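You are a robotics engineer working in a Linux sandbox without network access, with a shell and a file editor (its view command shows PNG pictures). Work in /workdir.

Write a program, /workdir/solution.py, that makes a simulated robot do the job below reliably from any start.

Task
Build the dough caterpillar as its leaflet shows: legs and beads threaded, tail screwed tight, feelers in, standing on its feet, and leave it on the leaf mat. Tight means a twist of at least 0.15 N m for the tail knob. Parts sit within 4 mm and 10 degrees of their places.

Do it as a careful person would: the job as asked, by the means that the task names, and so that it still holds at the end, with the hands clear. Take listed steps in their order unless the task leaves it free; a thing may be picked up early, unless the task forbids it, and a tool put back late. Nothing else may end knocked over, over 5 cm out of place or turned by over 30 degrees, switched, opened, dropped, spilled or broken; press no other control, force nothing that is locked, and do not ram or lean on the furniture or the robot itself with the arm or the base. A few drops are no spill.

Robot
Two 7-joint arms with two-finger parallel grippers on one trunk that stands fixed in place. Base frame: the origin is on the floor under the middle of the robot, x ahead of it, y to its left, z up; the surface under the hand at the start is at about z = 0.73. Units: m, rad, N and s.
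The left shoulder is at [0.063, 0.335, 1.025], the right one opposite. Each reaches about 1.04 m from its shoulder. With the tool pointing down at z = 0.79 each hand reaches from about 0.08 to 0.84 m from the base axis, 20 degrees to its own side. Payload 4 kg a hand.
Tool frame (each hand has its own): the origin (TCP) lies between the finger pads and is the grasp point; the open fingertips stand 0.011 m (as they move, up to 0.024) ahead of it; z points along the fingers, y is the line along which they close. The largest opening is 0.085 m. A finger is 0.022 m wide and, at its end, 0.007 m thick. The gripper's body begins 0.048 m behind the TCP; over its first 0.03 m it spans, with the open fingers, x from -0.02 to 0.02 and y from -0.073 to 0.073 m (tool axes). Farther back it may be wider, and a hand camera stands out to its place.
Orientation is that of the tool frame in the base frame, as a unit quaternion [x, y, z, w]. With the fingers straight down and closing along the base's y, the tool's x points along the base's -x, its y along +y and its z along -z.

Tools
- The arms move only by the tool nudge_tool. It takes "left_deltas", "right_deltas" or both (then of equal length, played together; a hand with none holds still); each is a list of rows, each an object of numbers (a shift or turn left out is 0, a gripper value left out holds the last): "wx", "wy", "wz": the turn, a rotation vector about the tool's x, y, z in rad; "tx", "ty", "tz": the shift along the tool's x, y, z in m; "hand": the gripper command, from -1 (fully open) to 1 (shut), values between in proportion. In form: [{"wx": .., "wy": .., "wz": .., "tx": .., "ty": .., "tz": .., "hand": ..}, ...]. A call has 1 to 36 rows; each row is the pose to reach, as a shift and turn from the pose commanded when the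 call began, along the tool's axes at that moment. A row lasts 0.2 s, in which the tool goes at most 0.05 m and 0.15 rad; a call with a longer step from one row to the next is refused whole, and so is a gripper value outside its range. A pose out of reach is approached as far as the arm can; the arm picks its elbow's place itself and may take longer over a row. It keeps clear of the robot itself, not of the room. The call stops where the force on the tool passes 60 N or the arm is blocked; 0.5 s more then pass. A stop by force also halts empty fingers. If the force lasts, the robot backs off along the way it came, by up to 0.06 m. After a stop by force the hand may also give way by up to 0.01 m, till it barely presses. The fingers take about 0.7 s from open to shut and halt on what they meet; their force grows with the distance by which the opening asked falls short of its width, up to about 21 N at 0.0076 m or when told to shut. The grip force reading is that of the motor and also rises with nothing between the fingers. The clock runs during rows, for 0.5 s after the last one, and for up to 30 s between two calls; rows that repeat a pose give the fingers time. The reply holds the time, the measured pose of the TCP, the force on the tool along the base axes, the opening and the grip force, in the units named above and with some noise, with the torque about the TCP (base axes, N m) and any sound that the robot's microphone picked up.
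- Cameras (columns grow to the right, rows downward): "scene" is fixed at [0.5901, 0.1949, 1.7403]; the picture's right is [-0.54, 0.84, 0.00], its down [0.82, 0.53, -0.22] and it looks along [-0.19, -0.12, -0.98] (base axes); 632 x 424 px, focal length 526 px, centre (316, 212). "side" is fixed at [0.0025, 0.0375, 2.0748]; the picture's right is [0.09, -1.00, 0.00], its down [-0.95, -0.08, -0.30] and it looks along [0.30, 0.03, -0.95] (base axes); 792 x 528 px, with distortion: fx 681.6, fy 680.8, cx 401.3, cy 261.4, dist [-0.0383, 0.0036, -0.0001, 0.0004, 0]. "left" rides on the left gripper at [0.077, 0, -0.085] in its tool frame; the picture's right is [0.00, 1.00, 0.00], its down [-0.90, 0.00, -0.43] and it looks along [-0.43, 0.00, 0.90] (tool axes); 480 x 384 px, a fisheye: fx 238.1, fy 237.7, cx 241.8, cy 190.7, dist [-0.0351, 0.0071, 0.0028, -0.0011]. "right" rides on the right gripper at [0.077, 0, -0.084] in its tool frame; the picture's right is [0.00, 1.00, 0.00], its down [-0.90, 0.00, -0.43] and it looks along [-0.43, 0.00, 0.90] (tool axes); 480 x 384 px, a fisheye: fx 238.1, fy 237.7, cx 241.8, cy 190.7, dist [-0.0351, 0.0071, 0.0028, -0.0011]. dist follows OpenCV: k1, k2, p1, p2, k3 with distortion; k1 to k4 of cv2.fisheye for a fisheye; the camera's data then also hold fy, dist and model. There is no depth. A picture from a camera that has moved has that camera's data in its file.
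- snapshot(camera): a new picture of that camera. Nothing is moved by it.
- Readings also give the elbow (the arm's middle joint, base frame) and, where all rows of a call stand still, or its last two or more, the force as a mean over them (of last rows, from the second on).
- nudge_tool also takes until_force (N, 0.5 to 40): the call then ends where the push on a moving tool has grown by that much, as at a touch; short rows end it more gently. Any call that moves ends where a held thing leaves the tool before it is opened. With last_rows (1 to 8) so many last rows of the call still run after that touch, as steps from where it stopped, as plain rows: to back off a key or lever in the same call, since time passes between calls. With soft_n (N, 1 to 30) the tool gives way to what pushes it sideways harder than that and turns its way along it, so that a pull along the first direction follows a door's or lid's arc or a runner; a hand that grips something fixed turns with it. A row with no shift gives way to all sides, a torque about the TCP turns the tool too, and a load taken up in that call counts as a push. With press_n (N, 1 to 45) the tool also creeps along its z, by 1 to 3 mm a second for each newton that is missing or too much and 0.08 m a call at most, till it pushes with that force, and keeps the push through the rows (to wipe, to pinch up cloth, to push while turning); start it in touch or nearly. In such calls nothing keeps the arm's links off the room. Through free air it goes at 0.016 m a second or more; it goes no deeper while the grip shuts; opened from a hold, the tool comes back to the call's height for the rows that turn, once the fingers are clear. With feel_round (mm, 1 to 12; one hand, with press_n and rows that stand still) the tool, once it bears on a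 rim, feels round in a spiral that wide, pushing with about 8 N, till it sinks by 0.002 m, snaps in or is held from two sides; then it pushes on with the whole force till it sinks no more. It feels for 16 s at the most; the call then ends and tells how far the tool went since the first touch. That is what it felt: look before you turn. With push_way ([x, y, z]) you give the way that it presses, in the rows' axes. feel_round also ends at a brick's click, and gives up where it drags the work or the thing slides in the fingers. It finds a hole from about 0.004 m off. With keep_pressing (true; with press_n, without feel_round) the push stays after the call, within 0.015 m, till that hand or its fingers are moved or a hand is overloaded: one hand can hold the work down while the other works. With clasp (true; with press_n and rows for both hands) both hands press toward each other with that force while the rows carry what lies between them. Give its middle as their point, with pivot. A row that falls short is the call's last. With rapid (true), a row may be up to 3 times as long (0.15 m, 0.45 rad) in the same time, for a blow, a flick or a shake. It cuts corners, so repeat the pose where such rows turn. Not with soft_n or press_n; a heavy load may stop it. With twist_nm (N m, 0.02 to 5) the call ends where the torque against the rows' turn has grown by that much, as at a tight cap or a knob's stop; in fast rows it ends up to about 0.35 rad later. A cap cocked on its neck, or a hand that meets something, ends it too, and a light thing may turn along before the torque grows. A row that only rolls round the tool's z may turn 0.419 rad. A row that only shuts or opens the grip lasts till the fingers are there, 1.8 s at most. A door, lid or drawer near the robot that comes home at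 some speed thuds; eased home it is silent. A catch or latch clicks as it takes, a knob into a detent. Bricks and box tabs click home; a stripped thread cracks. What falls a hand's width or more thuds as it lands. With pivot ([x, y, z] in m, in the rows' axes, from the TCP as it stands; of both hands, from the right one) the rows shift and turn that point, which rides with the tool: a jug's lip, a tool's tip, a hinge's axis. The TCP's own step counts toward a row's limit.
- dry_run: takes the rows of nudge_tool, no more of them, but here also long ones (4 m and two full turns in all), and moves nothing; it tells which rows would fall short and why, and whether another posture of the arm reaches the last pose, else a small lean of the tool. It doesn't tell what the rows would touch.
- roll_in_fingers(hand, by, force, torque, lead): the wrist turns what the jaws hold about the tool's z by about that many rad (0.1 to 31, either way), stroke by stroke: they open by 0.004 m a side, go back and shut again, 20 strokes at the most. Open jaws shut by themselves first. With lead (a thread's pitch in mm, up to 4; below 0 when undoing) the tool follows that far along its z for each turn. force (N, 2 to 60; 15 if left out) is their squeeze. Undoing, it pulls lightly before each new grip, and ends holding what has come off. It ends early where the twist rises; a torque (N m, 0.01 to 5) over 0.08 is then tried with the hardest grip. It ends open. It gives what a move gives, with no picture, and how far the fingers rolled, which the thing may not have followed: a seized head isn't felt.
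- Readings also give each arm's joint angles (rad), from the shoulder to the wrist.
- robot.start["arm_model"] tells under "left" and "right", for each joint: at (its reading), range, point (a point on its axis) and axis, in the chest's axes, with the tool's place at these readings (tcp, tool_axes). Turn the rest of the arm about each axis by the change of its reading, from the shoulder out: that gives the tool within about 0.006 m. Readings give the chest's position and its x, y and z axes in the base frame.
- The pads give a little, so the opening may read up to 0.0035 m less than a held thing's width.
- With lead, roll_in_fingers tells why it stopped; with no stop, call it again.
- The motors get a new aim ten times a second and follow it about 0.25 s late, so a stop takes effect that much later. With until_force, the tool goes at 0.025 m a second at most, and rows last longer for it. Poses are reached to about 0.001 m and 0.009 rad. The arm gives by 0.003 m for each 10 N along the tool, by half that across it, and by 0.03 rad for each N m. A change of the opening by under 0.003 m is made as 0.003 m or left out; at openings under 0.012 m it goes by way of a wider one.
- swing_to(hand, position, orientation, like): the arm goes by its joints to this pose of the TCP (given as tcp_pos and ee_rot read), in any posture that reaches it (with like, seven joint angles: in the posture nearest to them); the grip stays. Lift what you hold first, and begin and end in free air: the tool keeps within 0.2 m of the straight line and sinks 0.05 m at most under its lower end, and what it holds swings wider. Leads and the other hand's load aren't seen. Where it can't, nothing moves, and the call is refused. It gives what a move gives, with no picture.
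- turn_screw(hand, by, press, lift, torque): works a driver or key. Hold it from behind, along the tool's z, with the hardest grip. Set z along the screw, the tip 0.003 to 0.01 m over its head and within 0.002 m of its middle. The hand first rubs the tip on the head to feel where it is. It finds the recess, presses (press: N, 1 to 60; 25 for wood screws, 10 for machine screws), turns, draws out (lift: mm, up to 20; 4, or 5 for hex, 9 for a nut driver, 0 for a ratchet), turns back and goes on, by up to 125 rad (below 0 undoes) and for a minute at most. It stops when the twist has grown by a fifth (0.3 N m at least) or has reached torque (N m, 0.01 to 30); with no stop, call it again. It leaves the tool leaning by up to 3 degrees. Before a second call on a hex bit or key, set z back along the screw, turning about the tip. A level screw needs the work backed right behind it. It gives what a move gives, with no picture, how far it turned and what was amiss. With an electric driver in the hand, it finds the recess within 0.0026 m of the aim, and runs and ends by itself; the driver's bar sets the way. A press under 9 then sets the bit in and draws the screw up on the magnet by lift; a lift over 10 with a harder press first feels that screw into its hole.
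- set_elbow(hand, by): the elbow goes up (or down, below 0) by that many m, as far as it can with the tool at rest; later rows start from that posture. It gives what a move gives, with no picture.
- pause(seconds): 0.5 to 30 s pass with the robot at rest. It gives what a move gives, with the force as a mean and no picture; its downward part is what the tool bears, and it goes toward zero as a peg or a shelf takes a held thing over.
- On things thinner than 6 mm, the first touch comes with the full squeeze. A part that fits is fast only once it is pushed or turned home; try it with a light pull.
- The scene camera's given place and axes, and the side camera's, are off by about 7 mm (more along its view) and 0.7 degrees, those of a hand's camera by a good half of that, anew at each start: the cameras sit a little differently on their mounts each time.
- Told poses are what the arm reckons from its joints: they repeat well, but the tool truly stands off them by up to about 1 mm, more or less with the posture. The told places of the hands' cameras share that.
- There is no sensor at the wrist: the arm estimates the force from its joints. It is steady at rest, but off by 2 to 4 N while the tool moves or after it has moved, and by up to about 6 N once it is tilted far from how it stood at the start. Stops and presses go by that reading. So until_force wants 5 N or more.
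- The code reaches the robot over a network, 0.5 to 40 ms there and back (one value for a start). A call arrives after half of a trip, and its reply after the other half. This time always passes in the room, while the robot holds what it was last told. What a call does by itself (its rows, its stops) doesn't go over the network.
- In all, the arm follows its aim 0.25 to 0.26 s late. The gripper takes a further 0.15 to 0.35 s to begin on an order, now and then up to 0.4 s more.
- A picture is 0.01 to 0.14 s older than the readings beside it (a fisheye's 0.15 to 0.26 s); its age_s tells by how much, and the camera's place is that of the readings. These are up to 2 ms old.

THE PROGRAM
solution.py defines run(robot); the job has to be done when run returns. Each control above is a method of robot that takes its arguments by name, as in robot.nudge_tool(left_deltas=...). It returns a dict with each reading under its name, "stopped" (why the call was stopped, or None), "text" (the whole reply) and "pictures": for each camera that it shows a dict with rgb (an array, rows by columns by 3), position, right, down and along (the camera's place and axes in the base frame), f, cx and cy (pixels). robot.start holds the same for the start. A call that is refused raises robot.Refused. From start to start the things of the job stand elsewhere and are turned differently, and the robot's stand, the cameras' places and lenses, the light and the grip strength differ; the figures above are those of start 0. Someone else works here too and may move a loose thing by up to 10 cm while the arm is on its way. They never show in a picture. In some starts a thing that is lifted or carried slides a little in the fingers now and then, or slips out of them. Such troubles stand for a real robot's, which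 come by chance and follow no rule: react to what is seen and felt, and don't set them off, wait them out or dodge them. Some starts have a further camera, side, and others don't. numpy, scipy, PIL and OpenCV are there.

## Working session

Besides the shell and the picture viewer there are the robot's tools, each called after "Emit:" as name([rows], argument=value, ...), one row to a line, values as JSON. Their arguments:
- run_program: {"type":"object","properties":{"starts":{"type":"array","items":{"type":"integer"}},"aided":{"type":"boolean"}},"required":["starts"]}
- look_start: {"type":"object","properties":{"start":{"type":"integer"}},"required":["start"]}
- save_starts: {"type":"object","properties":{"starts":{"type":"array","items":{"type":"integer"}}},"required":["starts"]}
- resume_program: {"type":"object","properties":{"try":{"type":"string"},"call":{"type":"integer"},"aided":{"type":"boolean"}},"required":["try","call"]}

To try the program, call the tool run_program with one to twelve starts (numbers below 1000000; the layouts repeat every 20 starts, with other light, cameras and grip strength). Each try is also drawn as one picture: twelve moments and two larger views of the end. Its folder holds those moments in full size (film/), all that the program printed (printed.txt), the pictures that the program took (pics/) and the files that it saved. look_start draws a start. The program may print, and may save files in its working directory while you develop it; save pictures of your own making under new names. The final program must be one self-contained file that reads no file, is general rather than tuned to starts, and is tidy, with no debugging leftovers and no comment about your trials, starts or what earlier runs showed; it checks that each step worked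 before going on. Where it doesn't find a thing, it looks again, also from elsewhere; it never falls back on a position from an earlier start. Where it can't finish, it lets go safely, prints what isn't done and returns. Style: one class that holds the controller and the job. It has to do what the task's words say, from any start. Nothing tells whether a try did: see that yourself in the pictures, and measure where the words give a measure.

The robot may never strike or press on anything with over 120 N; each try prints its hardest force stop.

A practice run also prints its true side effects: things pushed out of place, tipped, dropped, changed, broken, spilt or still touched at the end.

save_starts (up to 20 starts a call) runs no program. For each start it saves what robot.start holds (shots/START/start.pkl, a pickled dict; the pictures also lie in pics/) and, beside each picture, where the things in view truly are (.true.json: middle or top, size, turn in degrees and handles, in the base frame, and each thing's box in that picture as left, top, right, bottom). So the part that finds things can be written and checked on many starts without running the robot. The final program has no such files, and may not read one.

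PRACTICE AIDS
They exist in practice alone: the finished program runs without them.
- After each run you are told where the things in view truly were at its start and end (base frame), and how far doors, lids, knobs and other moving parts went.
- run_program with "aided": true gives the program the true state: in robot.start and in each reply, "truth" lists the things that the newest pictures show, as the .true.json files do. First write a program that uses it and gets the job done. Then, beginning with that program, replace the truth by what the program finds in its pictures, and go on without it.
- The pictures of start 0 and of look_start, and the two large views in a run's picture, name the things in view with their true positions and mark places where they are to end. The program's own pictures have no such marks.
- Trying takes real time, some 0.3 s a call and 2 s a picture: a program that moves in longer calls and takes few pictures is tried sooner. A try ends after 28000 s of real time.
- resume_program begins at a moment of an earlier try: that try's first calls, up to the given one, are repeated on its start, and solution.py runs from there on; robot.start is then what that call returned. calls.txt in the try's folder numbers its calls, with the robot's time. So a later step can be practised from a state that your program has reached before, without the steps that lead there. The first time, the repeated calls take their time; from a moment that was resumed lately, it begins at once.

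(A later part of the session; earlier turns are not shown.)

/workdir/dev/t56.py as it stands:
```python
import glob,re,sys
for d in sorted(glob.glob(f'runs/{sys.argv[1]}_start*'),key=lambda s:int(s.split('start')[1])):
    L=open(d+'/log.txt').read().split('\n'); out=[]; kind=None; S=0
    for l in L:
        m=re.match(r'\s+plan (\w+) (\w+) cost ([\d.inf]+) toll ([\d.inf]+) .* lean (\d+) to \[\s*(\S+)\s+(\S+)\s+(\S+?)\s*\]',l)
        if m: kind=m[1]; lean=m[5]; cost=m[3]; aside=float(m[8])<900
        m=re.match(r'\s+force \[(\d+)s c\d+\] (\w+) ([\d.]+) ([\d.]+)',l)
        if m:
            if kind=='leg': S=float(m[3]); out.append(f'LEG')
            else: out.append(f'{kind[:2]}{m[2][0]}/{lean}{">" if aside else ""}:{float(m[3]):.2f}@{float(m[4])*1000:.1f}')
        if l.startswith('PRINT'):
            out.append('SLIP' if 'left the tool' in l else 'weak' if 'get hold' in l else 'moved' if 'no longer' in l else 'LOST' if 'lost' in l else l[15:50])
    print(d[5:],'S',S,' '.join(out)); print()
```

Emit:
run_program(starts=[56,57,58,59,60,61,62,63,64,65,66,67], aided=true)

```text
start 56: the program ran to its end; ended at 1156 s after 685 calls; force stops 0; side effects: none; picture: runs/058_start56/film.png
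truly, at the start (base frame, m): leaf mat top [0.535, 0.04, 0.732], turned -90.0 degrees; caterpillar head middle [0.503, 0.014, 0.864], turned 10.0 degrees; leg piece middle [0.364, 0.091, 0.735], turned -16.0 degrees; dough bead middle [0.361, -0.034, 0.748], turned 76.0 degrees; dough bead middle [0.437, 0.336, 0.748], turned 76.0 degrees; leg piece middle [0.337, -0.201, 0.735], turned 18.0 degrees; dough bead middle [0.352, -0.116, 0.748], turned 96.0 degrees; dough bead middle [0.373, 0.203, 0.748], turned 91.0 degrees; leg piece middle [0.349, 0.343, 0.735], turned 145.0 degrees; dough bead middle [0.464, -0.238, 0.748], turned 83.0 degrees; feeler middle [0.544, 0.356, 0.765], turned 70.0 degrees; feeler middle [0.528, 0.311, 0.765], turned 70.0 degrees; tail knob middle [0.534, -0.221, 0.747], turned -64.0 degrees; door lever middle [0.089, 0.522, 1.021], turned to -0.0 degrees (shut 0.0, open 40.0); feeler block middle [0.536, 0.334, 0.741], turned -110.0 degrees; dough caterpillar leaflet middle [0.754, 0.001, 0.863], turned -92.0 degrees
truly, at the end (base frame, m): leaf mat top [0.535, 0.04, 0.732], turned -90.0 degrees; caterpillar head middle [0.536, 0.051, 0.766], turned 177.0 degrees; leg piece middle [0.538, 0.136, 0.756], turned 87.0 degrees; dough bead middle [0.537, 0.113, 0.764], turned 179.0 degrees; dough bead middle [0.534, -0.05, 0.764], turned -1.0 degrees; leg piece middle [0.534, -0.027, 0.756], turned 90.0 degrees; dough bead middle [0.536, 0.032, 0.764], turned -1.0 degrees; dough bead middle [0.535, -0.004, 0.764], turned -1.0 degrees; leg piece middle [0.536, 0.054, 0.756], turned 89.0 degrees; dough bead middle [0.536, 0.077, 0.764], turned 178.0 degrees; feeler middle [0.552, 0.164, 0.803], turned -1.0 degrees; feeler middle [0.529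, 0.165, 0.804], turned 58.0 degrees; tail knob middle [0.533, -0.085, 0.765], turned 179.0 degrees; feeler block middle [0.536, 0.334, 0.741], turned -110.0 degrees; heart middle [0.467, -0.383, 0.739], turned -80.0 degrees; dough caterpillar leaflet middle [0.754, 0.001, 0.863], turned -92.0 degrees
truly, parts that move: door lever turns from 0 (shut) to 40 (open) degrees: -0 at the start, -0 to -0 on the way, -0 at the end; gift box left inner wall turns from 90 (shut) to 0 (open) degrees: 0 at the start, 0 to 0 on the way, 0 at the end
[503s c305] Setback: the left hand doesn't get hold of its part.
[1156s c685] The caterpillar is built and stands on the mat.

start 57: the program ran to its end; ended at 1493 s after 888 calls; force stops 0; side effects: grub orange1 on the floor; picture: runs/058_start57/film.png
truly, at the start (base frame, m): leaf mat top [0.535, 0.04, 0.732], turned -90.0 degrees; caterpillar head middle [0.519, 0.085, 0.864], turned 17.0 degrees; leg piece middle [0.344, 0.105, 0.735], turned -12.0 degrees; dough bead middle [0.321, 0.011, 0.748], turned 110.0 degrees; dough bead middle [0.456, 0.286, 0.748], turned 90.0 degrees; leg piece middle [0.364, -0.249, 0.735], turned 53.0 degrees; dough bead middle [0.362, -0.107, 0.748], turned 86.0 degrees; dough bead middle [0.383, 0.212, 0.748], turned 60.0 degrees; leg piece middle [0.367, 0.32, 0.735], turned 140.0 degrees; dough bead middle [0.478, -0.249, 0.748], turned 121.0 degrees; feeler middle [0.556, 0.343, 0.765], turned 53.0 degrees; feeler middle [0.527, 0.305, 0.765], turned 53.0 degrees; tail knob middle [0.693, -0.203, 0.747], turned -86.0 degrees; feeler block middle [0.542, 0.324, 0.741], turned -127.0 degrees; dough caterpillar leaflet middle [0.755, 0.056, 0.863], turned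 -91.0 degrees; door lever middle [0.088, 0.522, 1.021], turned to -0.0 degrees (shut 0.0, open 40.0)
truly, at the end (base frame, m): leaf mat top [0.535, 0.04, 0.732], turned -90.0 degrees; caterpillar head middle [0.491, 0.102, 0.864], turned -84.0 degrees; leg piece middle [0.492, 0.092, 0.779], turned -84.0 degrees; dough bead middle [0.491, 0.101, 0.92], turned -6.0 degrees; dough bead middle [-0.287, 0.348, 0.018], turned 151.0 degrees; leg piece middle [0.491, 0.092, 0.943], turned -90.0 degrees; dough bead middle [0.491, 0.102, 0.884], turned -119.0 degrees; dough bead middle [0.491, 0.102, 0.802], turned -113.0 degrees; leg piece middle [0.492, 0.092, 0.861], turned -83.0 degrees; dough bead middle [0.491, 0.102, 0.838], turned -22.0 degrees; feeler middle [0.556, 0.343, 0.765], turned 53.0 degrees; feeler middle [0.527, 0.305, 0.765], turned 53.0 degrees; tail knob middle [0.693, -0.203, 0.747], turned -86.0 degrees; feeler block middle [0.542, 0.324, 0.741], turned -127.0 degrees; heart middle [0.467, -0.383, 0.739], turned -80.0 degrees; door lever middle [0.088, 0.522, 1.021], turned to -0.0 degrees (shut 0.0, open 40.0)
truly, parts that move: door lever turns from 0 (shut) to 40 (open) degrees: -0 at the start, -0 to -0 on the way, -0 at the end; gift box left inner wall turns from 90 (shut) to 0 (open) degrees: 0 at the start, 0 to 0 on the way, 0 at the end
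[216s c115] Setback: the right hand doesn't get hold of its part.
[254s c141] Setback: the left hand doesn't get hold of its part.
[489s c290] Setback: the right hand doesn't get hold of its part.
[720s c455] Setback: the left hand doesn't get hold of its part.
[764s c488] Setback: the left hand has lost its part.
[835s c528] Setback: no loose orange is to be seen.
[900s c564] Setback: no loose orange is to be seen.
[965s c600] Setback: no loose orange is to be seen.
[1031s c636] Setback: no loose orange is to be seen.
[1098s c672] Setback: no loose orange is to be seen.
[1164s c708] Setback: no loose orange is to be seen.
[1229s c744] Setback: no loose orange is to be seen.
[1295s c780] Setback: no loose orange is to be seen.
[1361s c816] Setback: no loose orange is to be seen.
[1427s c852] Setback: no loose orange is to be seen.
[1493s c888] Setback: no loose orange is to be seen.
given up

start 58: the program ran to its end; ended at 1159 s after 671 calls; force stops 0; side effects: none; picture: runs/058_start58/film.png
truly, at the start (base frame, m): leaf mat top [0.535, 0.04, 0.732], turned -90.0 degrees; caterpillar head middle [0.547, 0.07, 0.864], turned 6.0 degrees; leg piece middle [0.359, 0.082, 0.735], turned 9.0 degrees; dough bead middle [0.379, -0.008, 0.748], turned 121.0 degrees; dough bead middle [0.433, 0.305, 0.748], turned 67.0 degrees; leg piece middle [0.33, -0.205, 0.735], turned 28.0 degrees; dough bead middle [0.323, -0.105, 0.748], turned 123.0 degrees; dough bead middle [0.329, 0.172, 0.748], turned 111.0 degrees; leg piece middle [0.351, 0.31, 0.735], turned 170.0 degrees; dough bead middle [0.462, -0.236, 0.748], turned 72.0 degrees; feeler middle [0.537, 0.382, 0.765], turned 103.0 degrees; feeler middle [0.548, 0.335, 0.765],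 turned 103.0 degrees; tail knob middle [0.645, -0.206, 0.747], turned -81.0 degrees; feeler block middle [0.543, 0.358, 0.741], turned -77.0 degrees; door lever middle [0.088, 0.522, 1.021], turned to -0.0 degrees (shut 0.0, open 40.0); dough caterpillar leaflet middle [0.759, 0.158, 0.863], turned -90.0 degrees
truly, at the end (base frame, m): leaf mat top [0.535, 0.04, 0.732], turned -90.0 degrees; caterpillar head middle [0.534, 0.05, 0.766], turned -178.0 degrees; leg piece middle [0.534, 0.135, 0.756], turned -93.0 degrees; dough bead middle [0.534, 0.113, 0.765], turned 0.0 degrees; dough bead middle [0.534, -0.051, 0.765], turned 0.0 degrees; leg piece middle [0.533, -0.028, 0.756], turned -90.0 degrees; dough bead middle [0.534, 0.031, 0.764], turned 0.0 degrees; dough bead middle [0.534, -0.005, 0.765], turned 0.0 degrees; leg piece middle [0.534, 0.054, 0.756], turned -89.0 degrees; dough bead middle [0.534, 0.077, 0.765], turned 179.0 degrees; feeler middle [0.548, 0.164, 0.803], turned 60.0 degrees; feeler middle [0.525, 0.164, 0.804], turned 90.0 degrees; tail knob middle [0.533, -0.086, 0.766], turned 0.0 degrees; feeler block middle [0.542, 0.358, 0.741], turned -77.0 degrees; heart middle [0.467, -0.383, 0.739], turned -80.0 degrees; door lever middle [0.088, 0.522, 1.021], turned to -0.0 degrees (shut 0.0, open 40.0)
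truly, parts that move: door lever turns from 0 (shut) to 40 (open) degrees: -0 at the start, -0 to -0 on the way, -0 at the end; gift box left inner wall turns from 90 (shut) to 0 (open) degrees: 0 at the start, 0 to 0 on the way, 0 at the end
[267s c154] Setback: the right hand doesn't get hold of its part.
[1159s c671] The caterpillar is built and stands on the mat.

start 59: the program ran to its end; ended at 1331 s after 781 calls; force stops 0; side effects: none; picture: runs/058_start59/film.png
truly, at the start (base frame, m): leaf mat top [0.535, 0.04, 0.732], turned -90.0 degrees; caterpillar head middle [0.571, 0.072, 0.864], turned 11.0 degrees; leg piece middle [0.38, 0.086, 0.735], turned -16.0 degrees; dough bead middle [0.377, 0.006, 0.748], turned 104.0 degrees; dough bead middle [0.494, 0.331, 0.748], turned 75.0 degrees; leg piece middle [0.317, -0.205, 0.735], turned 25.0 degrees; dough bead middle [0.367, -0.112, 0.748], turned 81.0 degrees; dough bead middle [0.378, 0.184, 0.748], turned 84.0 degrees; leg piece middle [0.362, 0.357, 0.735], turned 174.0 degrees; dough bead middle [0.494, -0.225, 0.748], turned 84.0 degrees; feeler middle [0.727, 0.312, 0.765], turned 59.0 degrees; feeler middle [0.702, 0.271, 0.765], turned 59.0 degrees; tail knob middle [0.58, -0.224, 0.747], turned -92.0 degrees; door lever middle [0.088, 0.522, 1.021], turned to -0.0 degrees (shut 0.0, open 40.0); dough caterpillar leaflet middle [0.749, 0.007, 0.863], turned -90.0 degrees; feeler block middle [0.714, 0.292, 0.741], turned -121.0 degrees
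truly, at the end (base frame, m): leaf mat top [0.535, 0.04, 0.732], turned -90.0 degrees; caterpillar head middle [0.535, 0.05, 0.765], turned 5.0 degrees; leg piece middle [0.535, 0.136, 0.756], turned 98.0 degrees; dough bead middle [0.534, 0.113, 0.764], turned 0.0 degrees; dough bead middle [0.535, -0.051, 0.764], turned 0.0 degrees; leg piece middle [0.534, -0.028, 0.756], turned 79.0 degrees; dough bead middle [0.534, 0.031, 0.764], turned 180.0 degrees; dough bead middle [0.535, -0.005, 0.764], turned 179.0 degrees; leg piece middle [0.535, 0.054, 0.756], turned 87.0 degrees; dough bead middle [0.534, 0.077, 0.764], turned 0.0 degrees; feeler middle [0.523, 0.163, 0.803], turned 60.0 degrees; feeler middle [0.546, 0.164, 0.803], turned -123.0 degrees; tail knob middle [0.535, -0.086, 0.765], turned -180.0 degrees; heart middle [0.467, -0.383, 0.739], turned -80.0 degrees; dough caterpillar leaflet middle [0.749, 0.007, 0.863], turned -90.0 degrees; door lever middle [0.088, 0.522, 1.021], turned to -0.0 degrees (shut 0.0, open 40.0)
truly, parts that move: door lever turns from 0 (shut) to 40 (open) degrees: -0 at the start, -0 to -0 on the way, -0 at the end; gift box left inner wall turns from 90 (shut) to 0 (open) degrees: 0 at the start, 0 to 0 on the way, 0 at the end
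[447s c265] Setback: the right hand doesn't get hold of its part.
[550s c331] Setback: the right hand doesn't get hold of its part.
[743s c459] Setback: the left hand doesn't get hold of its part.
[1331s c781] The caterpillar is built and stands on the mat.

start 60: the program ran to its end; ended at 1125 s after 647 calls; force stops 0; side effects: none; picture: runs/058_start60/film.png
truly, at the start (base frame, m): leaf mat top [0.535, 0.04, 0.732], turned -90.0 degrees; caterpillar head middle [0.524, -0.005, 0.864], turned -6.0 degrees; leg piece middle [0.357, 0.102, 0.735], turned -11.0 degrees; dough bead middle [0.356, -0.029, 0.748], turned 95.0 degrees; dough bead middle [0.44, 0.284, 0.748], turned 97.0 degrees; leg piece middle [0.337, -0.226, 0.735], turned -5.0 degrees; dough bead middle [0.379, -0.119, 0.748], turned 86.0 degrees; dough bead middle [0.315, 0.179, 0.748], turned 64.0 degrees; leg piece middle [0.366, 0.314, 0.735], turned -172.0 degrees; dough bead middle [0.504, -0.218, 0.748], turned 91.0 degrees; feeler middle [0.559, 0.361, 0.765], turned 104.0 degrees; feeler middle [0.571, 0.314, 0.765], turned 104.0 degrees; tail knob middle [0.619, -0.203, 0.747], turned -69.0 degrees; door lever middle [0.088, 0.522, 1.021], turned to -0.0 degrees (shut 0.0, open 40.0); dough caterpillar leaflet middle [0.756, 0.077, 0.863], turned -89.0 degrees; feeler block middle [0.565, 0.338, 0.741], turned -76.0 degrees
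truly, at the end (base frame, m): leaf mat top [0.535, 0.04, 0.732], turned -90.0 degrees; caterpillar head middle [0.535, 0.051, 0.766], turned -177.0 degrees; leg piece middle [0.535, 0.136, 0.756], turned -91.0 degrees; dough bead middle [0.535, -0.004, 0.765], turned 0.0 degrees; dough bead middle [0.535, -0.05, 0.765], turned 178.0 degrees; leg piece middle [0.535, -0.027, 0.756], turned -91.0 degrees; dough bead middle [0.535, 0.032, 0.765], turned 0.0 degrees; dough bead middle [0.536, 0.113, 0.765], turned 0.0 degrees; leg piece middle [0.536, 0.055, 0.756], turned -82.0 degrees; dough bead middle [0.535, 0.078, 0.765], turned -1.0 degrees; feeler middle [0.55, 0.165, 0.802], turned 60.0 degrees; feeler middle [0.528, 0.165, 0.804], turned 90.0 degrees; tail knob middle [0.535, -0.085, 0.766], turned 179.0 degrees; feeler block middle [0.565, 0.338, 0.741], turned -76.0 degrees; heart middle [0.467, -0.383, 0.739], turned -80.0 degrees; door lever middle [0.088, 0.522, 1.021], turned to -0.0 degrees (shut 0.0, open 40.0)
truly, parts that move: door lever turns from 0 (shut) to 40 (open) degrees: -0 at the start, -0 to -0 on the way, -0 at the end; gift box left inner wall turns from 90 (shut) to 0 (open) degrees: 0 at the start, 0 to 0 on the way, 0 at the end
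[1125s c647] The caterpillar is built and stands on the mat.

start 61: the program ran to its end; ended at 1117 s after 670 calls; force stops 0; side effects: none; picture: runs/058_start61/film.png
truly, at the start (base frame, m): leaf mat top [0.535, 0.04, 0.732], turned -90.0 degrees; caterpillar head middle [0.506, 0.079, 0.864], turned 24.0 degrees; leg piece middle [0.355, 0.091, 0.735], turned -37.0 degrees; dough bead middle [0.316, 0.009, 0.748], turned 88.0 degrees; dough bead middle [0.558, 0.318, 0.748], turned 84.0 degrees; leg piece middle [0.346, -0.2, 0.735], turned 35.0 degrees; dough bead middle [0.377, -0.03, 0.748], turned 90.0 degrees; dough bead middle [0.331, 0.192, 0.748], turned 122.0 degrees; leg piece middle [0.451, 0.362, 0.735], turned 134.0 degrees; dough bead middle [0.376, -0.114, 0.748], turned 100.0 degrees; feeler middle [0.624, 0.358, 0.765], turned 108.0 degrees; feeler middle [0.638, 0.312, 0.765], turned 108.0 degrees; tail knob middle [0.605, -0.236, 0.747], turned -98.0 degrees; door lever middle [0.088, 0.522, 1.021], turned to -0.0 degrees (shut 0.0, open 40.0); feeler block middle [0.631, 0.335, 0.741], turned -72.0 degrees; dough caterpillar leaflet middle [0.763, 0.049, 0.863], turned -92.0 degrees
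truly, at the end (base frame, m): leaf mat top [0.535, 0.04, 0.732], turned -90.0 degrees; caterpillar head middle [0.536, 0.047, 0.766], turned 180.0 degrees; leg piece middle [0.537, 0.133, 0.756], turned -93.0 degrees; dough bead middle [0.535, -0.008, 0.765], turned 0.0 degrees; dough bead middle [0.535, -0.054, 0.765], turned 179.0 degrees; leg piece middle [0.535, -0.031, 0.756], turned -87.0 degrees; dough bead middle [0.536, 0.028, 0.764], turned -1.0 degrees; dough bead middle [0.537, 0.11, 0.764], turned -1.0 degrees; leg piece middle [0.536, 0.051, 0.756], turned -91.0 degrees; dough bead middle [0.536, 0.074, 0.764], turned -1.0 degrees; feeler middle [0.555, 0.16, 0.801], turned 89.0 degrees; feeler middle [0.531, 0.162, 0.804], turned 119.0 degrees; tail knob middle [0.535, -0.088, 0.766], turned 0.0 degrees; feeler block middle [0.631, 0.335, 0.741], turned -72.0 degrees; heart middle [0.467, -0.383, 0.739], turned -80.0 degrees; door lever middle [0.088, 0.522, 1.021], turned to -0.0 degrees (shut 0.0, open 40.0)
truly, parts that move: door lever turns from 0 (shut) to 40 (open) degrees: -0 at the start, -0 to -0 on the way, -0 at the end; gift box left inner wall turns from 90 (shut) to 0 (open) degrees: 0 at the start, 0 to 0 on the way, 0 at the end
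[219s c121] Setback: the right hand has lost its part.
[1117s c670] The caterpillar is built and stands on the mat.

start 62: the program ran to its end; ended at 1122 s after 665 calls; force stops 0; side effects: none; picture: runs/058_start62/film.png
truly, at the start (base frame, m): leaf mat top [0.535, 0.04, 0.732], turned -90.0 degrees; caterpillar head middle [0.541, 0.08, 0.864], turned -8.0 degrees; leg piece middle [0.334, 0.08, 0.735], turned -29.0 degrees; dough bead middle [0.357, -0.003, 0.748], turned 88.0 degrees; dough bead middle [0.479, 0.336, 0.748], turned 81.0 degrees; leg piece middle [0.375, -0.221, 0.735], turned 36.0 degrees; dough bead middle [0.356, -0.12, 0.748], turned 98.0 degrees; dough bead middle [0.338, 0.176, 0.748], turned 116.0 degrees; leg piece middle [0.394, 0.342, 0.735], turned -177.0 degrees; dough bead middle [0.479, -0.215, 0.748], turned 120.0 degrees; feeler middle [0.584, 0.366, 0.765], turned 56.0 degrees; feeler middle [0.557, 0.326, 0.765], turned 56.0 degrees; tail knob middle [0.632, -0.224, 0.747], turned -92.0 degrees; door lever middle [0.088, 0.522, 1.021], turned to -0.0 degrees (shut 0.0, open 40.0); feeler block middle [0.57, 0.346, 0.741], turned -124.0 degrees; dough caterpillar leaflet middle [0.768, 0.087, 0.863], turned -92.0 degrees
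truly, at the end (base frame, m): leaf mat top [0.535, 0.04, 0.732], turned -90.0 degrees; caterpillar head middle [0.534, 0.051, 0.765], turned -3.0 degrees; leg piece middle [0.536, 0.136, 0.756], turned 93.0 degrees; dough bead middle [0.535, 0.114, 0.764], turned -1.0 degrees; dough bead middle [0.533, -0.05, 0.764], turned -1.0 degrees; leg piece middle [0.535, 0.055, 0.756], turned 40.0 degrees; dough bead middle [0.534, 0.032, 0.764], turned -1.0 degrees; dough bead middle [0.534, -0.004, 0.764], turned -1.0 degrees; leg piece middle [0.534, -0.027, 0.756], turned -89.0 degrees; dough bead middle [0.535, 0.078, 0.764], turned -1.0 degrees; feeler middle [0.547, 0.164, 0.803], turned 30.0 degrees; feeler middle [0.524, 0.164, 0.803], turned 59.0 degrees; tail knob middle [0.533, -0.085, 0.765], turned 179.0 degrees; feeler block middle [0.57, 0.346, 0.741], turned -123.0 degrees; heart middle [0.467, -0.383, 0.739], turned -80.0 degrees; door lever middle [0.088, 0.522, 1.021], turned to -0.0 degrees (shut 0.0, open 40.0)
truly, parts that move: door lever turns from 0 (shut) to 40 (open) degrees: -0 at the start, -0 to -0 on the way, -0 at the end
solution.py:1629: RuntimeWarning: invalid value encountered in arccos
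  log(f"    plan {errand.kind} {p.hand} cost {p.cost:.1f} toll {p.toll:.1f} from {origin(p.pose)[:2]/MM} heading {heading_of(G)/DEG:.0f} lean {np.arccos(-G[2,2])/DEG:.0f} to {origin(p.end)/MM} heading {heading_of(p.end@p.grip)/DEG:.0f} {'high' if p.route[0][2,3]>1 else ''}"); return p
[1122s c665] The caterpillar is built and stands on the mat.

start 63: the program ran to its end; ended at 1195 s after 713 calls; force stops 0; side effects: none; picture: runs/058_start63/film.png
truly, at the start (base frame, m): leaf mat top [0.535, 0.04, 0.732], turned -90.0 degrees; caterpillar head middle [0.51, 0.088, 0.864], turned 32.0 degrees; leg piece middle [0.346, 0.119, 0.735], turned -33.0 degrees; dough bead middle [0.373, -0.008, 0.748], turned 86.0 degrees; dough bead middle [0.433, 0.289, 0.748], turned 83.0 degrees; leg piece middle [0.337, -0.159, 0.735], turned 57.0 degrees; dough bead middle [0.318, -0.075, 0.748], turned 72.0 degrees; dough bead middle [0.333, 0.206, 0.748], turned 95.0 degrees; leg piece middle [0.461, 0.396, 0.735], turned 145.0 degrees; dough bead middle [0.496, -0.23, 0.748], turned 83.0 degrees; feeler middle [0.595, 0.376, 0.765], turned 61.0 degrees; feeler middle [0.571, 0.334, 0.765], turned 61.0 degrees; tail knob middle [0.595, -0.222, 0.747], turned -113.0 degrees; door lever middle [0.088, 0.522, 1.021], turned to -0.0 degrees (shut 0.0, open 40.0); dough caterpillar leaflet middle [0.754, 0.058, 0.863], turned -90.0 degrees; feeler block middle [0.583, 0.355, 0.741], turned -119.0 degrees
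truly, at the end (base frame, m): leaf mat top [0.535, 0.04, 0.732], turned -90.0 degrees; caterpillar head middle [0.534, 0.05, 0.765], turned 175.0 degrees; leg piece middle [0.533, 0.053, 0.756], turned 91.0 degrees; dough bead middle [0.533, 0.112, 0.764], turned 1.0 degrees; dough bead middle [0.534, -0.051, 0.764], turned 0.0 degrees; leg piece middle [0.533, 0.135, 0.756], turned 89.0 degrees; dough bead middle [0.534, 0.031, 0.765], turned 0.0 degrees; dough bead middle [0.534, -0.005, 0.764], turned 1.0 degrees; leg piece middle [0.534, -0.028, 0.756], turned 91.0 degrees; dough bead middle [0.533, 0.076, 0.764], turned -179.0 degrees; feeler middle [0.545, 0.164, 0.803], turned 31.0 degrees; feeler middle [0.522, 0.163, 0.803], turned 60.0 degrees; tail knob middle [0.534, -0.086, 0.765], turned 0.0 degrees; feeler block middle [0.583, 0.355, 0.741], turned -119.0 degrees; heart middle [0.467, -0.383, 0.739], turned -80.0 degrees; door lever middle [0.088, 0.522, 1.021], turned to -0.0 degrees (shut 0.0, open 40.0)
truly, parts that move: door lever turns from 0 (shut) to 40 (open) degrees: -0 at the start, -0 to -0 on the way, -0 at the end
[734s c451] Setback: the left hand has lost its part.
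[1195s c713] The caterpillar is built and stands on the mat.

start 64: the program ran to its end; ended at 1164 s after 689 calls; force stops 0; side effects: none; picture: runs/058_start64/film.png
truly, at the start (base frame, m): leaf mat top [0.535, 0.04, 0.732], turned -90.0 degrees; caterpillar head middle [0.561, 0.043, 0.864], turned 21.0 degrees; leg piece middle [0.339, 0.095, 0.735], turned -24.0 degrees; dough bead middle [0.372, -0.007, 0.748], turned 96.0 degrees; dough bead middle [0.489, 0.296, 0.748], turned 128.0 degrees; leg piece middle [0.392, -0.221, 0.735], turned 44.0 degrees; dough bead middle [0.306, -0.021, 0.748], turned 83.0 degrees; dough bead middle [0.333, 0.174, 0.748], turned 92.0 degrees; leg piece middle [0.375, 0.337, 0.735], turned 165.0 degrees; dough bead middle [0.47, -0.227, 0.748], turned 90.0 degrees; feeler middle [0.624, 0.34, 0.765], turned 88.0 degrees; feeler middle [0.622, 0.292, 0.765], turned 88.0 degrees; tail knob middle [0.569, -0.213, 0.747], turned -55.0 degrees; feeler block middle [0.623, 0.316, 0.741], turned -92.0 degrees; door lever middle [0.088, 0.522, 1.021], turned to -0.0 degrees (shut 0.0, open 40.0); dough caterpillar leaflet middle [0.757, -0.057, 0.863], turned -94.0 degrees
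truly, at the end (base frame, m): leaf mat top [0.535, 0.04, 0.732], turned -90.0 degrees; caterpillar head middle [0.535, 0.049, 0.765], turned 0.0 degrees; leg piece middle [0.535, 0.053, 0.756], turned -78.0 degrees; dough bead middle [0.534, 0.112, 0.764], turned 0.0 degrees; dough bead middle [0.536, -0.052, 0.764], turned -180.0 degrees; leg piece middle [0.534, 0.135, 0.756], turned 151.0 degrees; dough bead middle [0.535, 0.03, 0.764], turned 0.0 degrees; dough bead middle [0.535, -0.006, 0.764], turned 0.0 degrees; leg piece middle [0.535, -0.029, 0.756], turned -82.0 degrees; dough bead middle [0.535, 0.076, 0.764], turned 0.0 degrees; feeler middle [0.544, 0.162, 0.803], turned 60.0 degrees; feeler middle [0.523, 0.163, 0.803], turned 90.0 degrees; tail knob middle [0.536, -0.086, 0.765], turned 0.0 degrees; feeler block middle [0.623, 0.316, 0.741], turned -93.0 degrees; dough caterpillar leaflet middle [0.757, -0.057, 0.863], turned -94.0 degrees; heart middle [0.467, -0.383, 0.739], turned -80.0 degrees
truly, parts that move: door lever turns from 0 (shut) to 40 (open) degrees: -0 at the start, -0 to -0 on the way, -0 at the end
[1164s c689] The caterpillar is built and stands on the mat.

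start 65: the program ran to its end; ended at 1341 s after 793 calls; force stops 0; side effects: none; picture: runs/058_start65/film.png
truly, at the start (base frame, m): leaf mat top [0.535, 0.04, 0.732], turned -90.0 degrees; caterpillar head middle [0.525, 0.09, 0.864], turned -6.0 degrees; leg piece middle [0.367, 0.065, 0.735], turned 1.0 degrees; dough bead middle [0.351, -0.018, 0.748], turned 110.0 degrees; dough bead middle [0.458, 0.341, 0.748], turned 78.0 degrees; leg piece middle [0.376, -0.237, 0.735], turned 27.0 degrees; dough bead middle [0.346, -0.099, 0.748], turned 89.0 degrees; dough bead middle [0.388, 0.196, 0.748], turned 96.0 degrees; leg piece middle [0.369, 0.286, 0.735], turned 154.0 degrees; dough bead middle [0.458, -0.247, 0.748], turned 81.0 degrees; feeler middle [0.599, 0.34, 0.765], turned 90.0 degrees; feeler middle [0.599, 0.292, 0.765], turned 90.0 degrees; tail knob middle [0.595, -0.234, 0.747], turned -56.0 degrees; door lever middle [0.089, 0.522, 1.021], turned to -0.0 degrees (shut 0.0, open 40.0); feeler block middle [0.599, 0.316, 0.741], turned -90.0 degrees; dough caterpillar leaflet middle [0.768, -0.026, 0.863], turned -90.0 degrees
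truly, at the end (base frame, m): leaf mat top [0.535, 0.04, 0.732], turned -90.0 degrees; caterpillar head middle [0.535, 0.05, 0.765], turned -4.0 degrees; leg piece middle [0.535, 0.136, 0.756], turned -90.0 degrees; dough bead middle [0.534, -0.005, 0.765], turned 0.0 degrees; dough bead middle [0.534, -0.051, 0.764], turned 0.0 degrees; leg piece middle [0.534, -0.028, 0.756], turned -88.0 degrees; dough bead middle [0.535, 0.031, 0.765], turned 0.0 degrees; dough bead middle [0.535, 0.113, 0.764], turned -1.0 degrees; leg piece middle [0.535, 0.054, 0.756], turned -92.0 degrees; dough bead middle [0.535, 0.077, 0.764], turned 0.0 degrees; feeler middle [0.545, 0.163, 0.803], turned 60.0 degrees; feeler middle [0.523, 0.164, 0.803], turned 89.0 degrees; tail knob middle [0.534, -0.086, 0.766], turned 180.0 degrees; feeler block middle [0.599, 0.316, 0.741], turned -90.0 degrees; heart middle [0.467, -0.383, 0.739], turned -80.0 degrees; dough caterpillar leaflet middle [0.768, -0.026, 0.863], turned -90.0 degrees
truly, parts that move: door lever turns from 0 (shut) to 40 (open) degrees: -0 at the start, -0 to -0 on the way, -0 at the end
[200s c114] Setback: the right hand doesn't get hold of its part.
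[248s c142] Setback: the right hand doesn't get hold of its part.
[535s c320] Setback: the right hand doesn't get hold of its part.
[596s c346] Setback: the right hand doesn't get hold of its part.
[707s c413] Setback: the right hand doesn't get hold of its part.
[886s c540] Setback: the left hand doesn't get hold of its part.
[1341s c793] The caterpillar is built and stands on the mat.

start 66: the program ran to its end; ended at 1336 s after 769 calls; force stops 0; side effects: grub blue2 broken; picture: runs/058_start66/film.png
truly, at the start (base frame, m): leaf mat top [0.535, 0.04, 0.732], turned -90.0 degrees; caterpillar head middle [0.518, -0.014, 0.864], turned -14.0 degrees; leg piece middle [0.326, 0.087, 0.735], turned -14.0 degrees; dough bead middle [0.334, -0.011, 0.748], turned 102.0 degrees; dough bead middle [0.453, 0.339, 0.748], turned 71.0 degrees; leg piece middle [0.356, -0.237, 0.735], turned 53.0 degrees; dough bead middle [0.311, -0.083, 0.748], turned 80.0 degrees; dough bead middle [0.333, 0.171, 0.748], turned 84.0 degrees; leg piece middle [0.346, 0.301, 0.735], turned -171.0 degrees; dough bead middle [0.485, -0.216, 0.748], turned 77.0 degrees; feeler middle [0.566, 0.348, 0.765], turned 78.0 degrees; feeler middle [0.556, 0.301, 0.765], turned 78.0 degrees; tail knob middle [0.557, -0.234, 0.747], turned -82.0 degrees; feeler block middle [0.561, 0.324, 0.741], turned -102.0 degrees; door lever middle [0.089, 0.522, 1.021], turned to -0.0 degrees (shut 0.0, open 40.0)
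truly, at the end (base frame, m): leaf mat top [0.535, 0.04, 0.732], turned -90.0 degrees; caterpillar head middle [0.534, 0.051, 0.765], turned -178.0 degrees; leg piece middle [0.533, 0.137, 0.756], turned 99.0 degrees; dough bead middle [0.534, 0.114, 0.764], turned 0.0 degrees; dough bead middle [0.534, -0.049, 0.764], turned 0.0 degrees; leg piece middle [0.534, 0.055, 0.756], turned -77.0 degrees; dough bead middle [0.534, 0.032, 0.764], turned 0.0 degrees; dough bead middle [0.534, -0.003, 0.764], turned 0.0 degrees; leg piece middle [0.534, -0.026, 0.756], turned -84.0 degrees; dough bead middle [0.534, 0.078, 0.764], turned 0.0 degrees; feeler middle [0.545, 0.165, 0.803], turned 0.0 degrees; feeler middle [0.521, 0.164, 0.803], turned 90.0 degrees; tail knob middle [0.534, -0.084, 0.765], turned -180.0 degrees; feeler block middle [0.561, 0.324, 0.741], turned -102.0 degrees; heart middle [0.467, -0.383, 0.739], turned -80.0 degrees; door lever middle [0.089, 0.522, 1.021], turned to -0.0 degrees (shut 0.0, open 40.0)
truly, parts that move: door lever turns from 0 (shut) to 40 (open) degrees: -0 at the start, -0 to -0 on the way, -0 at the end; gift box left inner wall turns from 90 (shut) to 0 (open) degrees: 0 at the start, 0 to 0 on the way, 0 at the end
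[205s c112] Setback: the right hand doesn't get hold of its part.
[249s c139] Setback: the right hand doesn't get hold of its part.
[588s c347] Setback: the blue is no longer where it was.
[671s c388] Setback: no loose blue is to be seen.
[1336s c769] The caterpillar is built and stands on the mat.

start 67: the program ran to its end; ended at 1258 s after 602 calls; force stops 0; side effects: none; picture: runs/058_start67/film.png
truly, at the start (base frame, m): leaf mat top [0.535, 0.04, 0.732], turned -90.0 degrees; caterpillar head middle [0.524, 0.039, 0.864], turned 35.0 degrees; leg piece middle [0.345, 0.095, 0.735], turned -29.0 degrees; dough bead middle [0.35, -0.016, 0.748], turned 113.0 degrees; dough bead middle [0.443, 0.315, 0.748], turned 81.0 degrees; leg piece middle [0.49, -0.287, 0.735], turned 25.0 degrees; dough bead middle [0.316, -0.095, 0.748], turned 92.0 degrees; dough bead middle [0.351, 0.207, 0.748], turned 99.0 degrees; leg piece middle [0.366, 0.306, 0.735], turned 146.0 degrees; dough bead middle [0.487, -0.198, 0.748], turned 91.0 degrees; feeler middle [0.529, 0.36, 0.765], turned 126.0 degrees; feeler middle [0.557, 0.321, 0.765], turned 126.0 degrees; tail knob middle [0.589, -0.235, 0.747], turned -81.0 degrees; door lever middle [0.089, 0.522, 1.021], turned to -0.0 degrees (shut 0.0, open 40.0); feeler block middle [0.543, 0.34, 0.741], turned -54.0 degrees
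truly, at the end (base frame, m): leaf mat top [0.535, 0.04, 0.732], turned -90.0 degrees; caterpillar head middle [0.492, 0.011, 0.864], turned 0.0 degrees; leg piece middle [0.502, 0.01, 0.779], turned 0.0 degrees; dough bead middle [0.357, 0.169, 0.748], turned -70.0 degrees; dough bead middle [0.443, 0.315, 0.748], turned 81.0 degrees; leg piece middle [0.49, -0.287, 0.735], turned 25.0 degrees; dough bead middle [0.316, -0.095, 0.748], turned 92.0 degrees; dough bead middle [0.351, 0.213, 0.748], turned 102.0 degrees; leg piece middle [0.366, 0.306, 0.735], turned 146.0 degrees; dough bead middle [0.487, -0.198, 0.748], turned 91.0 degrees; feeler middle [0.529, 0.36, 0.765], turned 126.0 degrees; feeler middle [0.557, 0.321, 0.765], turned 126.0 degrees; tail knob middle [0.589, -0.235, 0.747], turned -81.0 degrees; feeler block middle [0.543, 0.34, 0.741], turned -54.0 degrees; dough caterpillar leaflet middle [0.764, 0.068, 0.863], turned -91.0 degrees; heart middle [0.467, -0.383, 0.739], turned -80.0 degrees
truly, parts that move: door lever turns from 0 (shut) to 40 (open) degrees: -0 at the start, -0 to -0 on the way, -0 at the end
[206s c120] Setback: the right hand has lost its part.
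[253s c136] Setback: the blue is no longer where it was.
[328s c176] Setback: no loose blue is to be seen.
[354s c189] Setback: the blue is no longer where it was.
[435s c230] Setback: no loose blue is to be seen.
[476s c242] Setback: the blue is no longer where it was.
[550s c282] Setback: no loose blue is to be seen.
[634s c313] Setback: the blue is no longer where it was.
[749s c372] Setback: no loose blue is to be seen.
[788s c385] Setback: the blue is no longer where it was.
[866s c426] Setback: no loose blue is to be seen.
[942s c457] Setback: the blue is no longer where it was.
[1055s c516] Setback: no loose blue is to be seen.
[1097s c529] Setback: the blue is no longer where it was.
[1177s c570] Setback: no loose blue is to be seen.
[1258s c602] Setback: the blue is no longer where it was.
given up
```

```bash
cd /workdir; python3 dev/t56.py 058 | cut -c1-420; python3 dev/t68.py 058
```

```text
058_start56 S 20.47 LEG blr/40:1.20@39.6 orr/40:1.43@40.3 LEG LEG rer/40:1.67@40.0 bll/40:0.80@40.3 weak bll/0>:1.50@40.3 blr/40:1.63@40.0 LEG orl/0:1.30@39.6 knr/0:20.97@31.8 fel/0>:21.33@14.8 fel/0>:20.70@14.1 85] The caterpillar is built and st

058_start57 S 26.73 LEG blr/40:0.93@40.3 weak bll/40:0.90@40.0 weak bll/40:2.50@39.7 orr/40:1.73@40.0 LEG rer/40:1.10@40.3 weak rer/40:2.00@39.2 blr/40:1.37@39.7 LEG orl/0:0.83@40.3 weak orl/0:2.33@39.7 LOST 8] Setback: no loose orange is to b 4] Setback: no loose orange is to b 0] Setback: no loose orange is to b 36] Setback: no loose orange is to  72] Setback: no loose orange is to  08] Setback: no loose orange is 

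058_start58 S 33.7 LEG blr/40:1.87@39.9 orr/40:0.40@39.6 weak orr/40:1.40@39.3 LEG LEG rer/40:1.63@39.9 blr/40:1.47@39.9 LEG orl/0:2.00@39.9 knr/0:33.70@31.6 fel/0>:19.87@14.8 fel/0>:20.83@14.8 71] The caterpillar is built and st

058_start59 S 20.77 LEG blr/40:1.23@40.5 orr/40:1.67@40.0 LEG LEG rer/40:4.97@49.1 weak rer/40:1.80@39.2 blr/40:0.03@40.0 weak bll/40:1.67@40.0 LEG orl/0:1.10@39.7 weak orl/0:1.03@40.0 knr/0:20.93@32.1 fel/0>:20.90@14.9 fel/0>:20.80@14.9 fel/5>:20.67@14.9 fel/40>:20.90@14.9 81] The caterpillar is built and st

058_start60 S 23.57 LEG blr/40:1.80@40.0 orr/40:2.23@40.0 LEG LEG rer/40:2.00@40.0 blr/40:1.77@40.4 LEG orl/0:1.20@40.4 knr/0:23.70@31.6 fel/0>:18.80@14.9 fel/0>:18.53@14.9 47] The caterpillar is built and st

058_start61 S 39.83 LEG blr/40:2.23@40.0 LOST blr/40:2.13@40.0 orr/40:1.60@40.0 LEG LEG rer/40:1.90@40.0 blr/31:1.40@39.6 LEG orl/0:2.00@40.0 knr/0:39.77@31.5 fel/0>:23.27@14.7 fel/0>:19.60@14.7 70] The caterpillar is built and st

058_start62 S 22.03 LEG blr/40:1.77@40.8 orr/40:1.93@40.5 LEG LEG rer/40:1.40@40.8 blr/40:1.77@40.5 LEG LEG orl/0:1.30@40.8 knr/0:21.93@32.1 fel/0>:22.10@14.9 fel/0>:21.70@14.9 65] The caterpillar is built and st

058_start63 S 34.1 LEG LEG blr/40:1.97@40.0 orr/40:1.43@40.0 LEG LEG rer/40:1.40@40.0 bll/40:1.80@40.0 LEG orl/0:1.40@40.0 LOST orl/0:1.13@40.0 knr/0:33.37@31.6 fel/0>:19.47@14.9 fel/0>:17.67@14.9 13] The caterpillar is built and st

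058_start64 S 43.77 LEG LEG LEG blr/40:2.33@40.0 orr/40:2.03@40.0 LEG LEG rer/40:1.93@40.0 blr/40:2.20@40.0 LEG orl/0:1.93@40.0 knr/0:43.80@31.9 fel/0>:19.43@14.9 fel/0>:19.50@14.9 89] The caterpillar is built and st

058_start65 S 22.77 LEG blr/40:0.43@40.4 weak blr/40:0.73@39.2 weak bll/40:3.97@37.6 orr/40:1.70@40.4 LEG LEG rer/40:0.93@40.0 weak rer/0>:0.43@39.6 weak rer/40:1.77@38.4 blr/40:0.90@39.6 weak blr/40:1.17@38.8 LEG orl/0:0.83@40.4 weak orl/0:1.87@38.8 knr/0:22.83@32.0 fel/0>:19.63@14.9 fel/0>:19.17@14.9 93] The caterpillar is built and st

058_start66 S 38.13 LEG blr/40:0.07@39.1 weak blr/40:0.67@39.1 weak blr/40:2.00@38.9 orr/40:1.80@40.0 LEG LEG rer/40:1.67@40.0 moved 8] Setback: no loose blue is to be  blr/40:2.07@40.0 LEG LEG orl/0:1.40@40.0 knr/0:38.13@31.6 fel/0>:22.13@13.9 fel/0>:22.37@13.9 69] The caterpillar is built and st

058_start67 S 33.77 LEG blr/40:1.50@40.3 LOST moved 6] Setback: no loose blue is to be  moved 0] Setback: no loose blue is to be  moved 2] Setback: no loose blue is to be  moved 2] Setback: no loose blue is to be  moved 6] Setback: no loose blue is to be  moved 16] Setback: no loose blue is to be moved 70] Setback: no loose blue is to be moved

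runs/058_start56
    bl/40 1.2@39.6: 1.6 1.7 1.4 1.4 1.4
    or/40 1.43@40.3: 2.1 1.2 1.4 1.0 1.0
    re/40 1.67@40.0: 1.7 1.3 1.7 1.4 1.2
    bl/40 0.8@40.3: SETBACK
    bl/0 1.5@40.3: 1.2
    bl/40 1.63@40.0: 1.3 1.9 1.1 0.8 1.0
    or/0 1.3@39.6: 0.7 1.2 1.0 1.5 1.2
runs/058_start57
    bl/40 0.93@40.3: SETBACK
    bl/40 0.9@40.0: SETBACK
    bl/40 2.5@39.7: 2.3 1.7 2.1 2.4 1.9
    or/40 1.73@40.0: 1.9 2.0 1.8 2.1 2.3
    re/40 1.1@40.3: SETBACK
    re/40 2.0@39.2: 2.6 1.8 0.8 1.6 1.9
    bl/40 1.37@39.7: 1.6 1.5 1.3 0.7 1.1
    or/0 0.83@40.3: SETBACK
    or/0 2.33@39.7: ALARM 0.1 SETBACK
runs/058_start58
    bl/40 1.87@39.9: 1.8 1.8 1.8 2.2 2.4
    or/40! 0.4@39.6: SETBACK
    or/40 1.4@39.3: 1.8 1.4 1.7 1.7 1.4
    re/40 1.63@39.9: 1.5 1.6 1.1 1.5 1.1
    bl/40! 1.47@39.9: 1.7 1.4 1.0 2.0 1.2
    or/0! 2.0@39.9: 1.5 1.3 1.9 1.6 1.6
runs/058_start59
    bl/40 1.23@40.5: 0.8(0.3,-6.9) 1.5(0.3,-6.9) 0.3(0.3,-6.9) 1.2(0.3,-6.9) 0.7(0.3,-6.9)
    or/40 1.67@40.0: 1.8 1.8 1.4 2.2 1.6
    re/40 4.97@49.1: SETBACK
    re/40 1.8@39.2: 1.4 2.5 2.0 2.2 1.9
    bl/40 0.03@40.0: SETBACK
    bl/40 1.67@40.0: 1.8(0.9,-1.1) 1.9(0.9,-1.2) 1.7(0.9,-1.1) 1.4(0.9,-1.1) 1.6(0.9,-1.2)
    or/0 1.1@39.7: SETBACK
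    or/0 1.03@40.0: ALARM 1.2 1.2 1.3 1.1 0.4
runs/058_start60
    bl/40 1.8@40.0: 1.8 1.7 1.9 1.4 1.7
    or/40 2.23@40.0: 1.8 1.5 2.2 2.6 1.6
    re/40 2.0@40.0: 2.0 1.9 1.3 1.3 1.6
    bl/40 1.77@40.4: 2.1 1.7 1.2(0.1,-2.0) 1.2(0.2,-2.0) 1.3(0.2,-2.0)
    or/0 1.2@40.4: ALARM 1.5 1.0 0.7 1.2 0.5
runs/058_start61
    bl/40 2.23@40.0: ALARM 0.1 SETBACK
    bl/40 2.13@40.0: 1.9 1.5 1.4 2.1 1.6
    or/40 1.6@40.0: 1.8 1.8 1.5 1.9 1.8
    re/40 1.9@40.0: 1.9 2.2 2.7 2.2 1.7
    bl/31 1.4@39.6: 1.0 1.3 1.4 0.7 1.4
    or/0 2.0@40.0: 2.4 1.9 1.8 2.2 1.3
runs/058_start62
    bl/40 1.77@40.8: 1.9 1.4 0.7 1.4 1.1
    or/40 1.93@40.5: 1.7 2.0 1.3 2.0 1.3
    re/40 1.4@40.8: 1.0 0.9 1.4 1.0 1.5
    bl/40 1.77@40.5: 1.7 1.4 1.0 1.2 2.1
    or/0 1.3@40.8: 1.2 1.6 1.4 1.1 1.4
runs/058_start63
    bl/40 1.97@40.0: ALARM 0.9 2.0 1.7 1.8 1.9
    or/40 1.43@40.0: ALARM 1.8 1.6 1.7 1.9 1.3
    re/40! 1.4@40.0: 1.4 1.0 1.7 1.1 1.6
    bl/40 1.8@40.0: 2.0 1.5 1.8 1.7 2.1
    or/0 1.4@40.0: ALARM 0.0 SETBACK
    or/0 1.13@40.0: 1.1(0.1,-1.5) 1.1(0.1,-1.4) 1.3(0.1,-1.4) 0.8(0.0,-1.5) 0.6(0.0,-1.5)
runs/058_start64
    bl/40 2.33@40.0: 1.9 1.8 2.2 1.0 1.8
    or/40 2.03@40.0: 2.0 2.3 1.6 1.7 1.9
    re/40 1.93@40.0: 1.4 1.8 1.3 1.7 1.4
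    bl/40 2.2@40.0: 1.4 2.0 1.8 1.7 1.6
    or/0 1.93@40.0: 2.2 2.1 2.0 2.0 1.2
runs/058_start65
    bl/40 0.43@40.4: SETBACK
    bl/40 0.73@39.2: SETBACK
    bl/40 3.97@37.6: 3.5 4.1 4.2 3.7 3.9
    or/40 1.7@40.4: 1.8 1.7 1.3 1.9 1.8
    re/40! 0.93@40.0: SETBACK
    re/0 0.43@39.6: SETBACK
    re/40 1.77@38.4: 1.6 1.5 1.2 1.9 1.1
    bl/40 0.9@39.6: SETBACK
    bl/40 1.17@38.8: 1.0 0.9 0.9 1.1 1.0
    or/0 0.83@40.4: SETBACK
    or/0 1.87@38.8: 1.6 1.6 2.0 1.8 1.6
runs/058_start66
    bl/40 0.07@39.1: SETBACK
    bl/40! 0.67@39.1: SETBACK
    bl/40 2.0@38.9: 2.3 1.6 1.8 1.6 2.2
    or/40 1.8@40.0: 1.6 1.6 0.9 1.4 1.4
    re/40 1.67@40.0: 1.6 1.7 1.4 1.9 1.5
    bl/40 2.07@40.0: 1.9 1.3 2.1 2.0 1.6
    or/0 1.4@40.0: 1.3 1.0 1.5 0.7 1.3
runs/058_start67
    bl/40 1.5@40.3: ALARM 0.1 SETBACK
```

```bash
cd /workdir; for s in 57 61 63 67; do echo == $s; grep -B7 -A3 "has lost its part" runs/058_start$s/log.txt | cut -c1-260; done
```

```text
== 57
      grip [751s c477] left pick_up 0.039 -> 0.0397 2.8
      force [755s c481] left 2.33 0.0397
      [760s c483] nudge_tool look_from_both_sides<feel_onto_rod left [0.447, 0.1359, 1.0345] F [0.2, 1.1, -0.8] w 0.0384 ['stopped in row 6 (left hand): the held thing left the tool; the commanded pose is now the measured one']
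      SOUND [760s c483] heard: thud, thud
      SOUND [761s c484] heard: thud
    look 103 [762s c486] left look_at_load<look_at_load
    look 104 [764s c488] left deliver<bring
PRINT [764s c488] Setback: the left hand has lost its part.
['build', 'thread', 'bring', 'deliver', 'lower', 'feel_onto_rod', 'look_from_both_sides', 'look_at_load', 'look_at_load']
      off [768s c491] go_to_lookout<rest left [-1.4  0.5  0.4 -0.1  0.2  0. ] q [ 0.38  0.24  0.47  1.4  -0.1   1.53 -1.49]
    look 105 [772s c494] left survey<survey
== 61
    look 21 [205s c109] right pick_up<fetch
      fit pick_up score 0.14 shift [-0.04  0.02  0.09] turn [ 0.  0. -0.] -> [315.8    8.74 748.39]
      force [211s c114] right 2.23 0.04
      [214s c115] nudge_tool deliver<bring right [0.3755, 0.0305, 0.9533] F [-0.7, -0.4, -1.9] w 0.0391 ['stopped in row 16 (right hand): the held thing left the tool; the commanded pose is now the measured one']
      SOUND [214s c115] heard: thud
    look 22 [218s c119] right look_at_load<look_at_load
    look 23 [219s c121] right deliver<bring
PRINT [219s c121] Setback: the right hand has lost its part.
['build', 'thread', 'bring', 'deliver', 'lower', 'feel_onto_rod', 'look_from_both_sides', 'look_at_load', 'look_at_load']
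    look 24 [227s c127] left survey<survey
    look 25 [228s c129] right survey<survey
== 63
      find_parts orange 1 views: [([432.7, 289.2], 0, 'up')]
    look 90 [719s c438] left pick_up<fetch
      fit pick_up score 0.88 shift [0.   0.2  0.26] turn [0.01 0.   0.02] -> [432.59 289.5  748.56]
      force [726s c444] left 1.4 0.04
      [728s c445] nudge_tool deliver<bring left [0.4517, 0.2259, 0.903] F [0.3, 0.2, -0.2] w 0.0391 ['stopped in row 9 (left hand): the held thing left the tool; the commanded pose is now the measured one']
    look 91 [733s c449] left look_at_load<look_at_load
    look 92 [734s c451] left deliver<bring
PRINT [734s c451] Setback: the left hand has lost its part.
['build', 'thread', 'bring', 'deliver', 'lower', 'feel_onto_rod', 'look_from_both_sides', 'look_at_load', 'look_at_load']
    look 93 [740s c457] left survey<survey
    look 94 [742s c459] right survey<survey
== 67
    look 21 [190s c107] right pick_up<fetch
      fit pick_up score 0.63 shift [ 0.05 -0.14  0.16] turn [ 0.   -0.   -0.01] -> [349.95 -16.53 748.97]
      grip [192s c109] right pick_up 0.0395 -> 0.0403 1.7
      force [196s c113] right 1.5 0.0403
      [198s c114] nudge_tool deliver<bring right [0.3667, -0.0089, 0.8323] F [-1.0, 0.7, 0.7] w 0.0392 ['stopped in row 7 (right hand): the held thing left the tool; the commanded pose is now the measured one']
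    look 22 [204s c118] right look_at_load<look_at_load
    look 23 [206s c120] right deliver<bring
PRINT [206s c120] Setback: the right hand has lost its part.
['build', 'thread', 'bring', 'deliver', 'lower', 'feel_onto_rod', 'look_from_both_sides', 'look_at_load', 'look_at_load']
    look 24 [214s c126] left survey<survey
    look 25 [215s c128] right survey<survey
```

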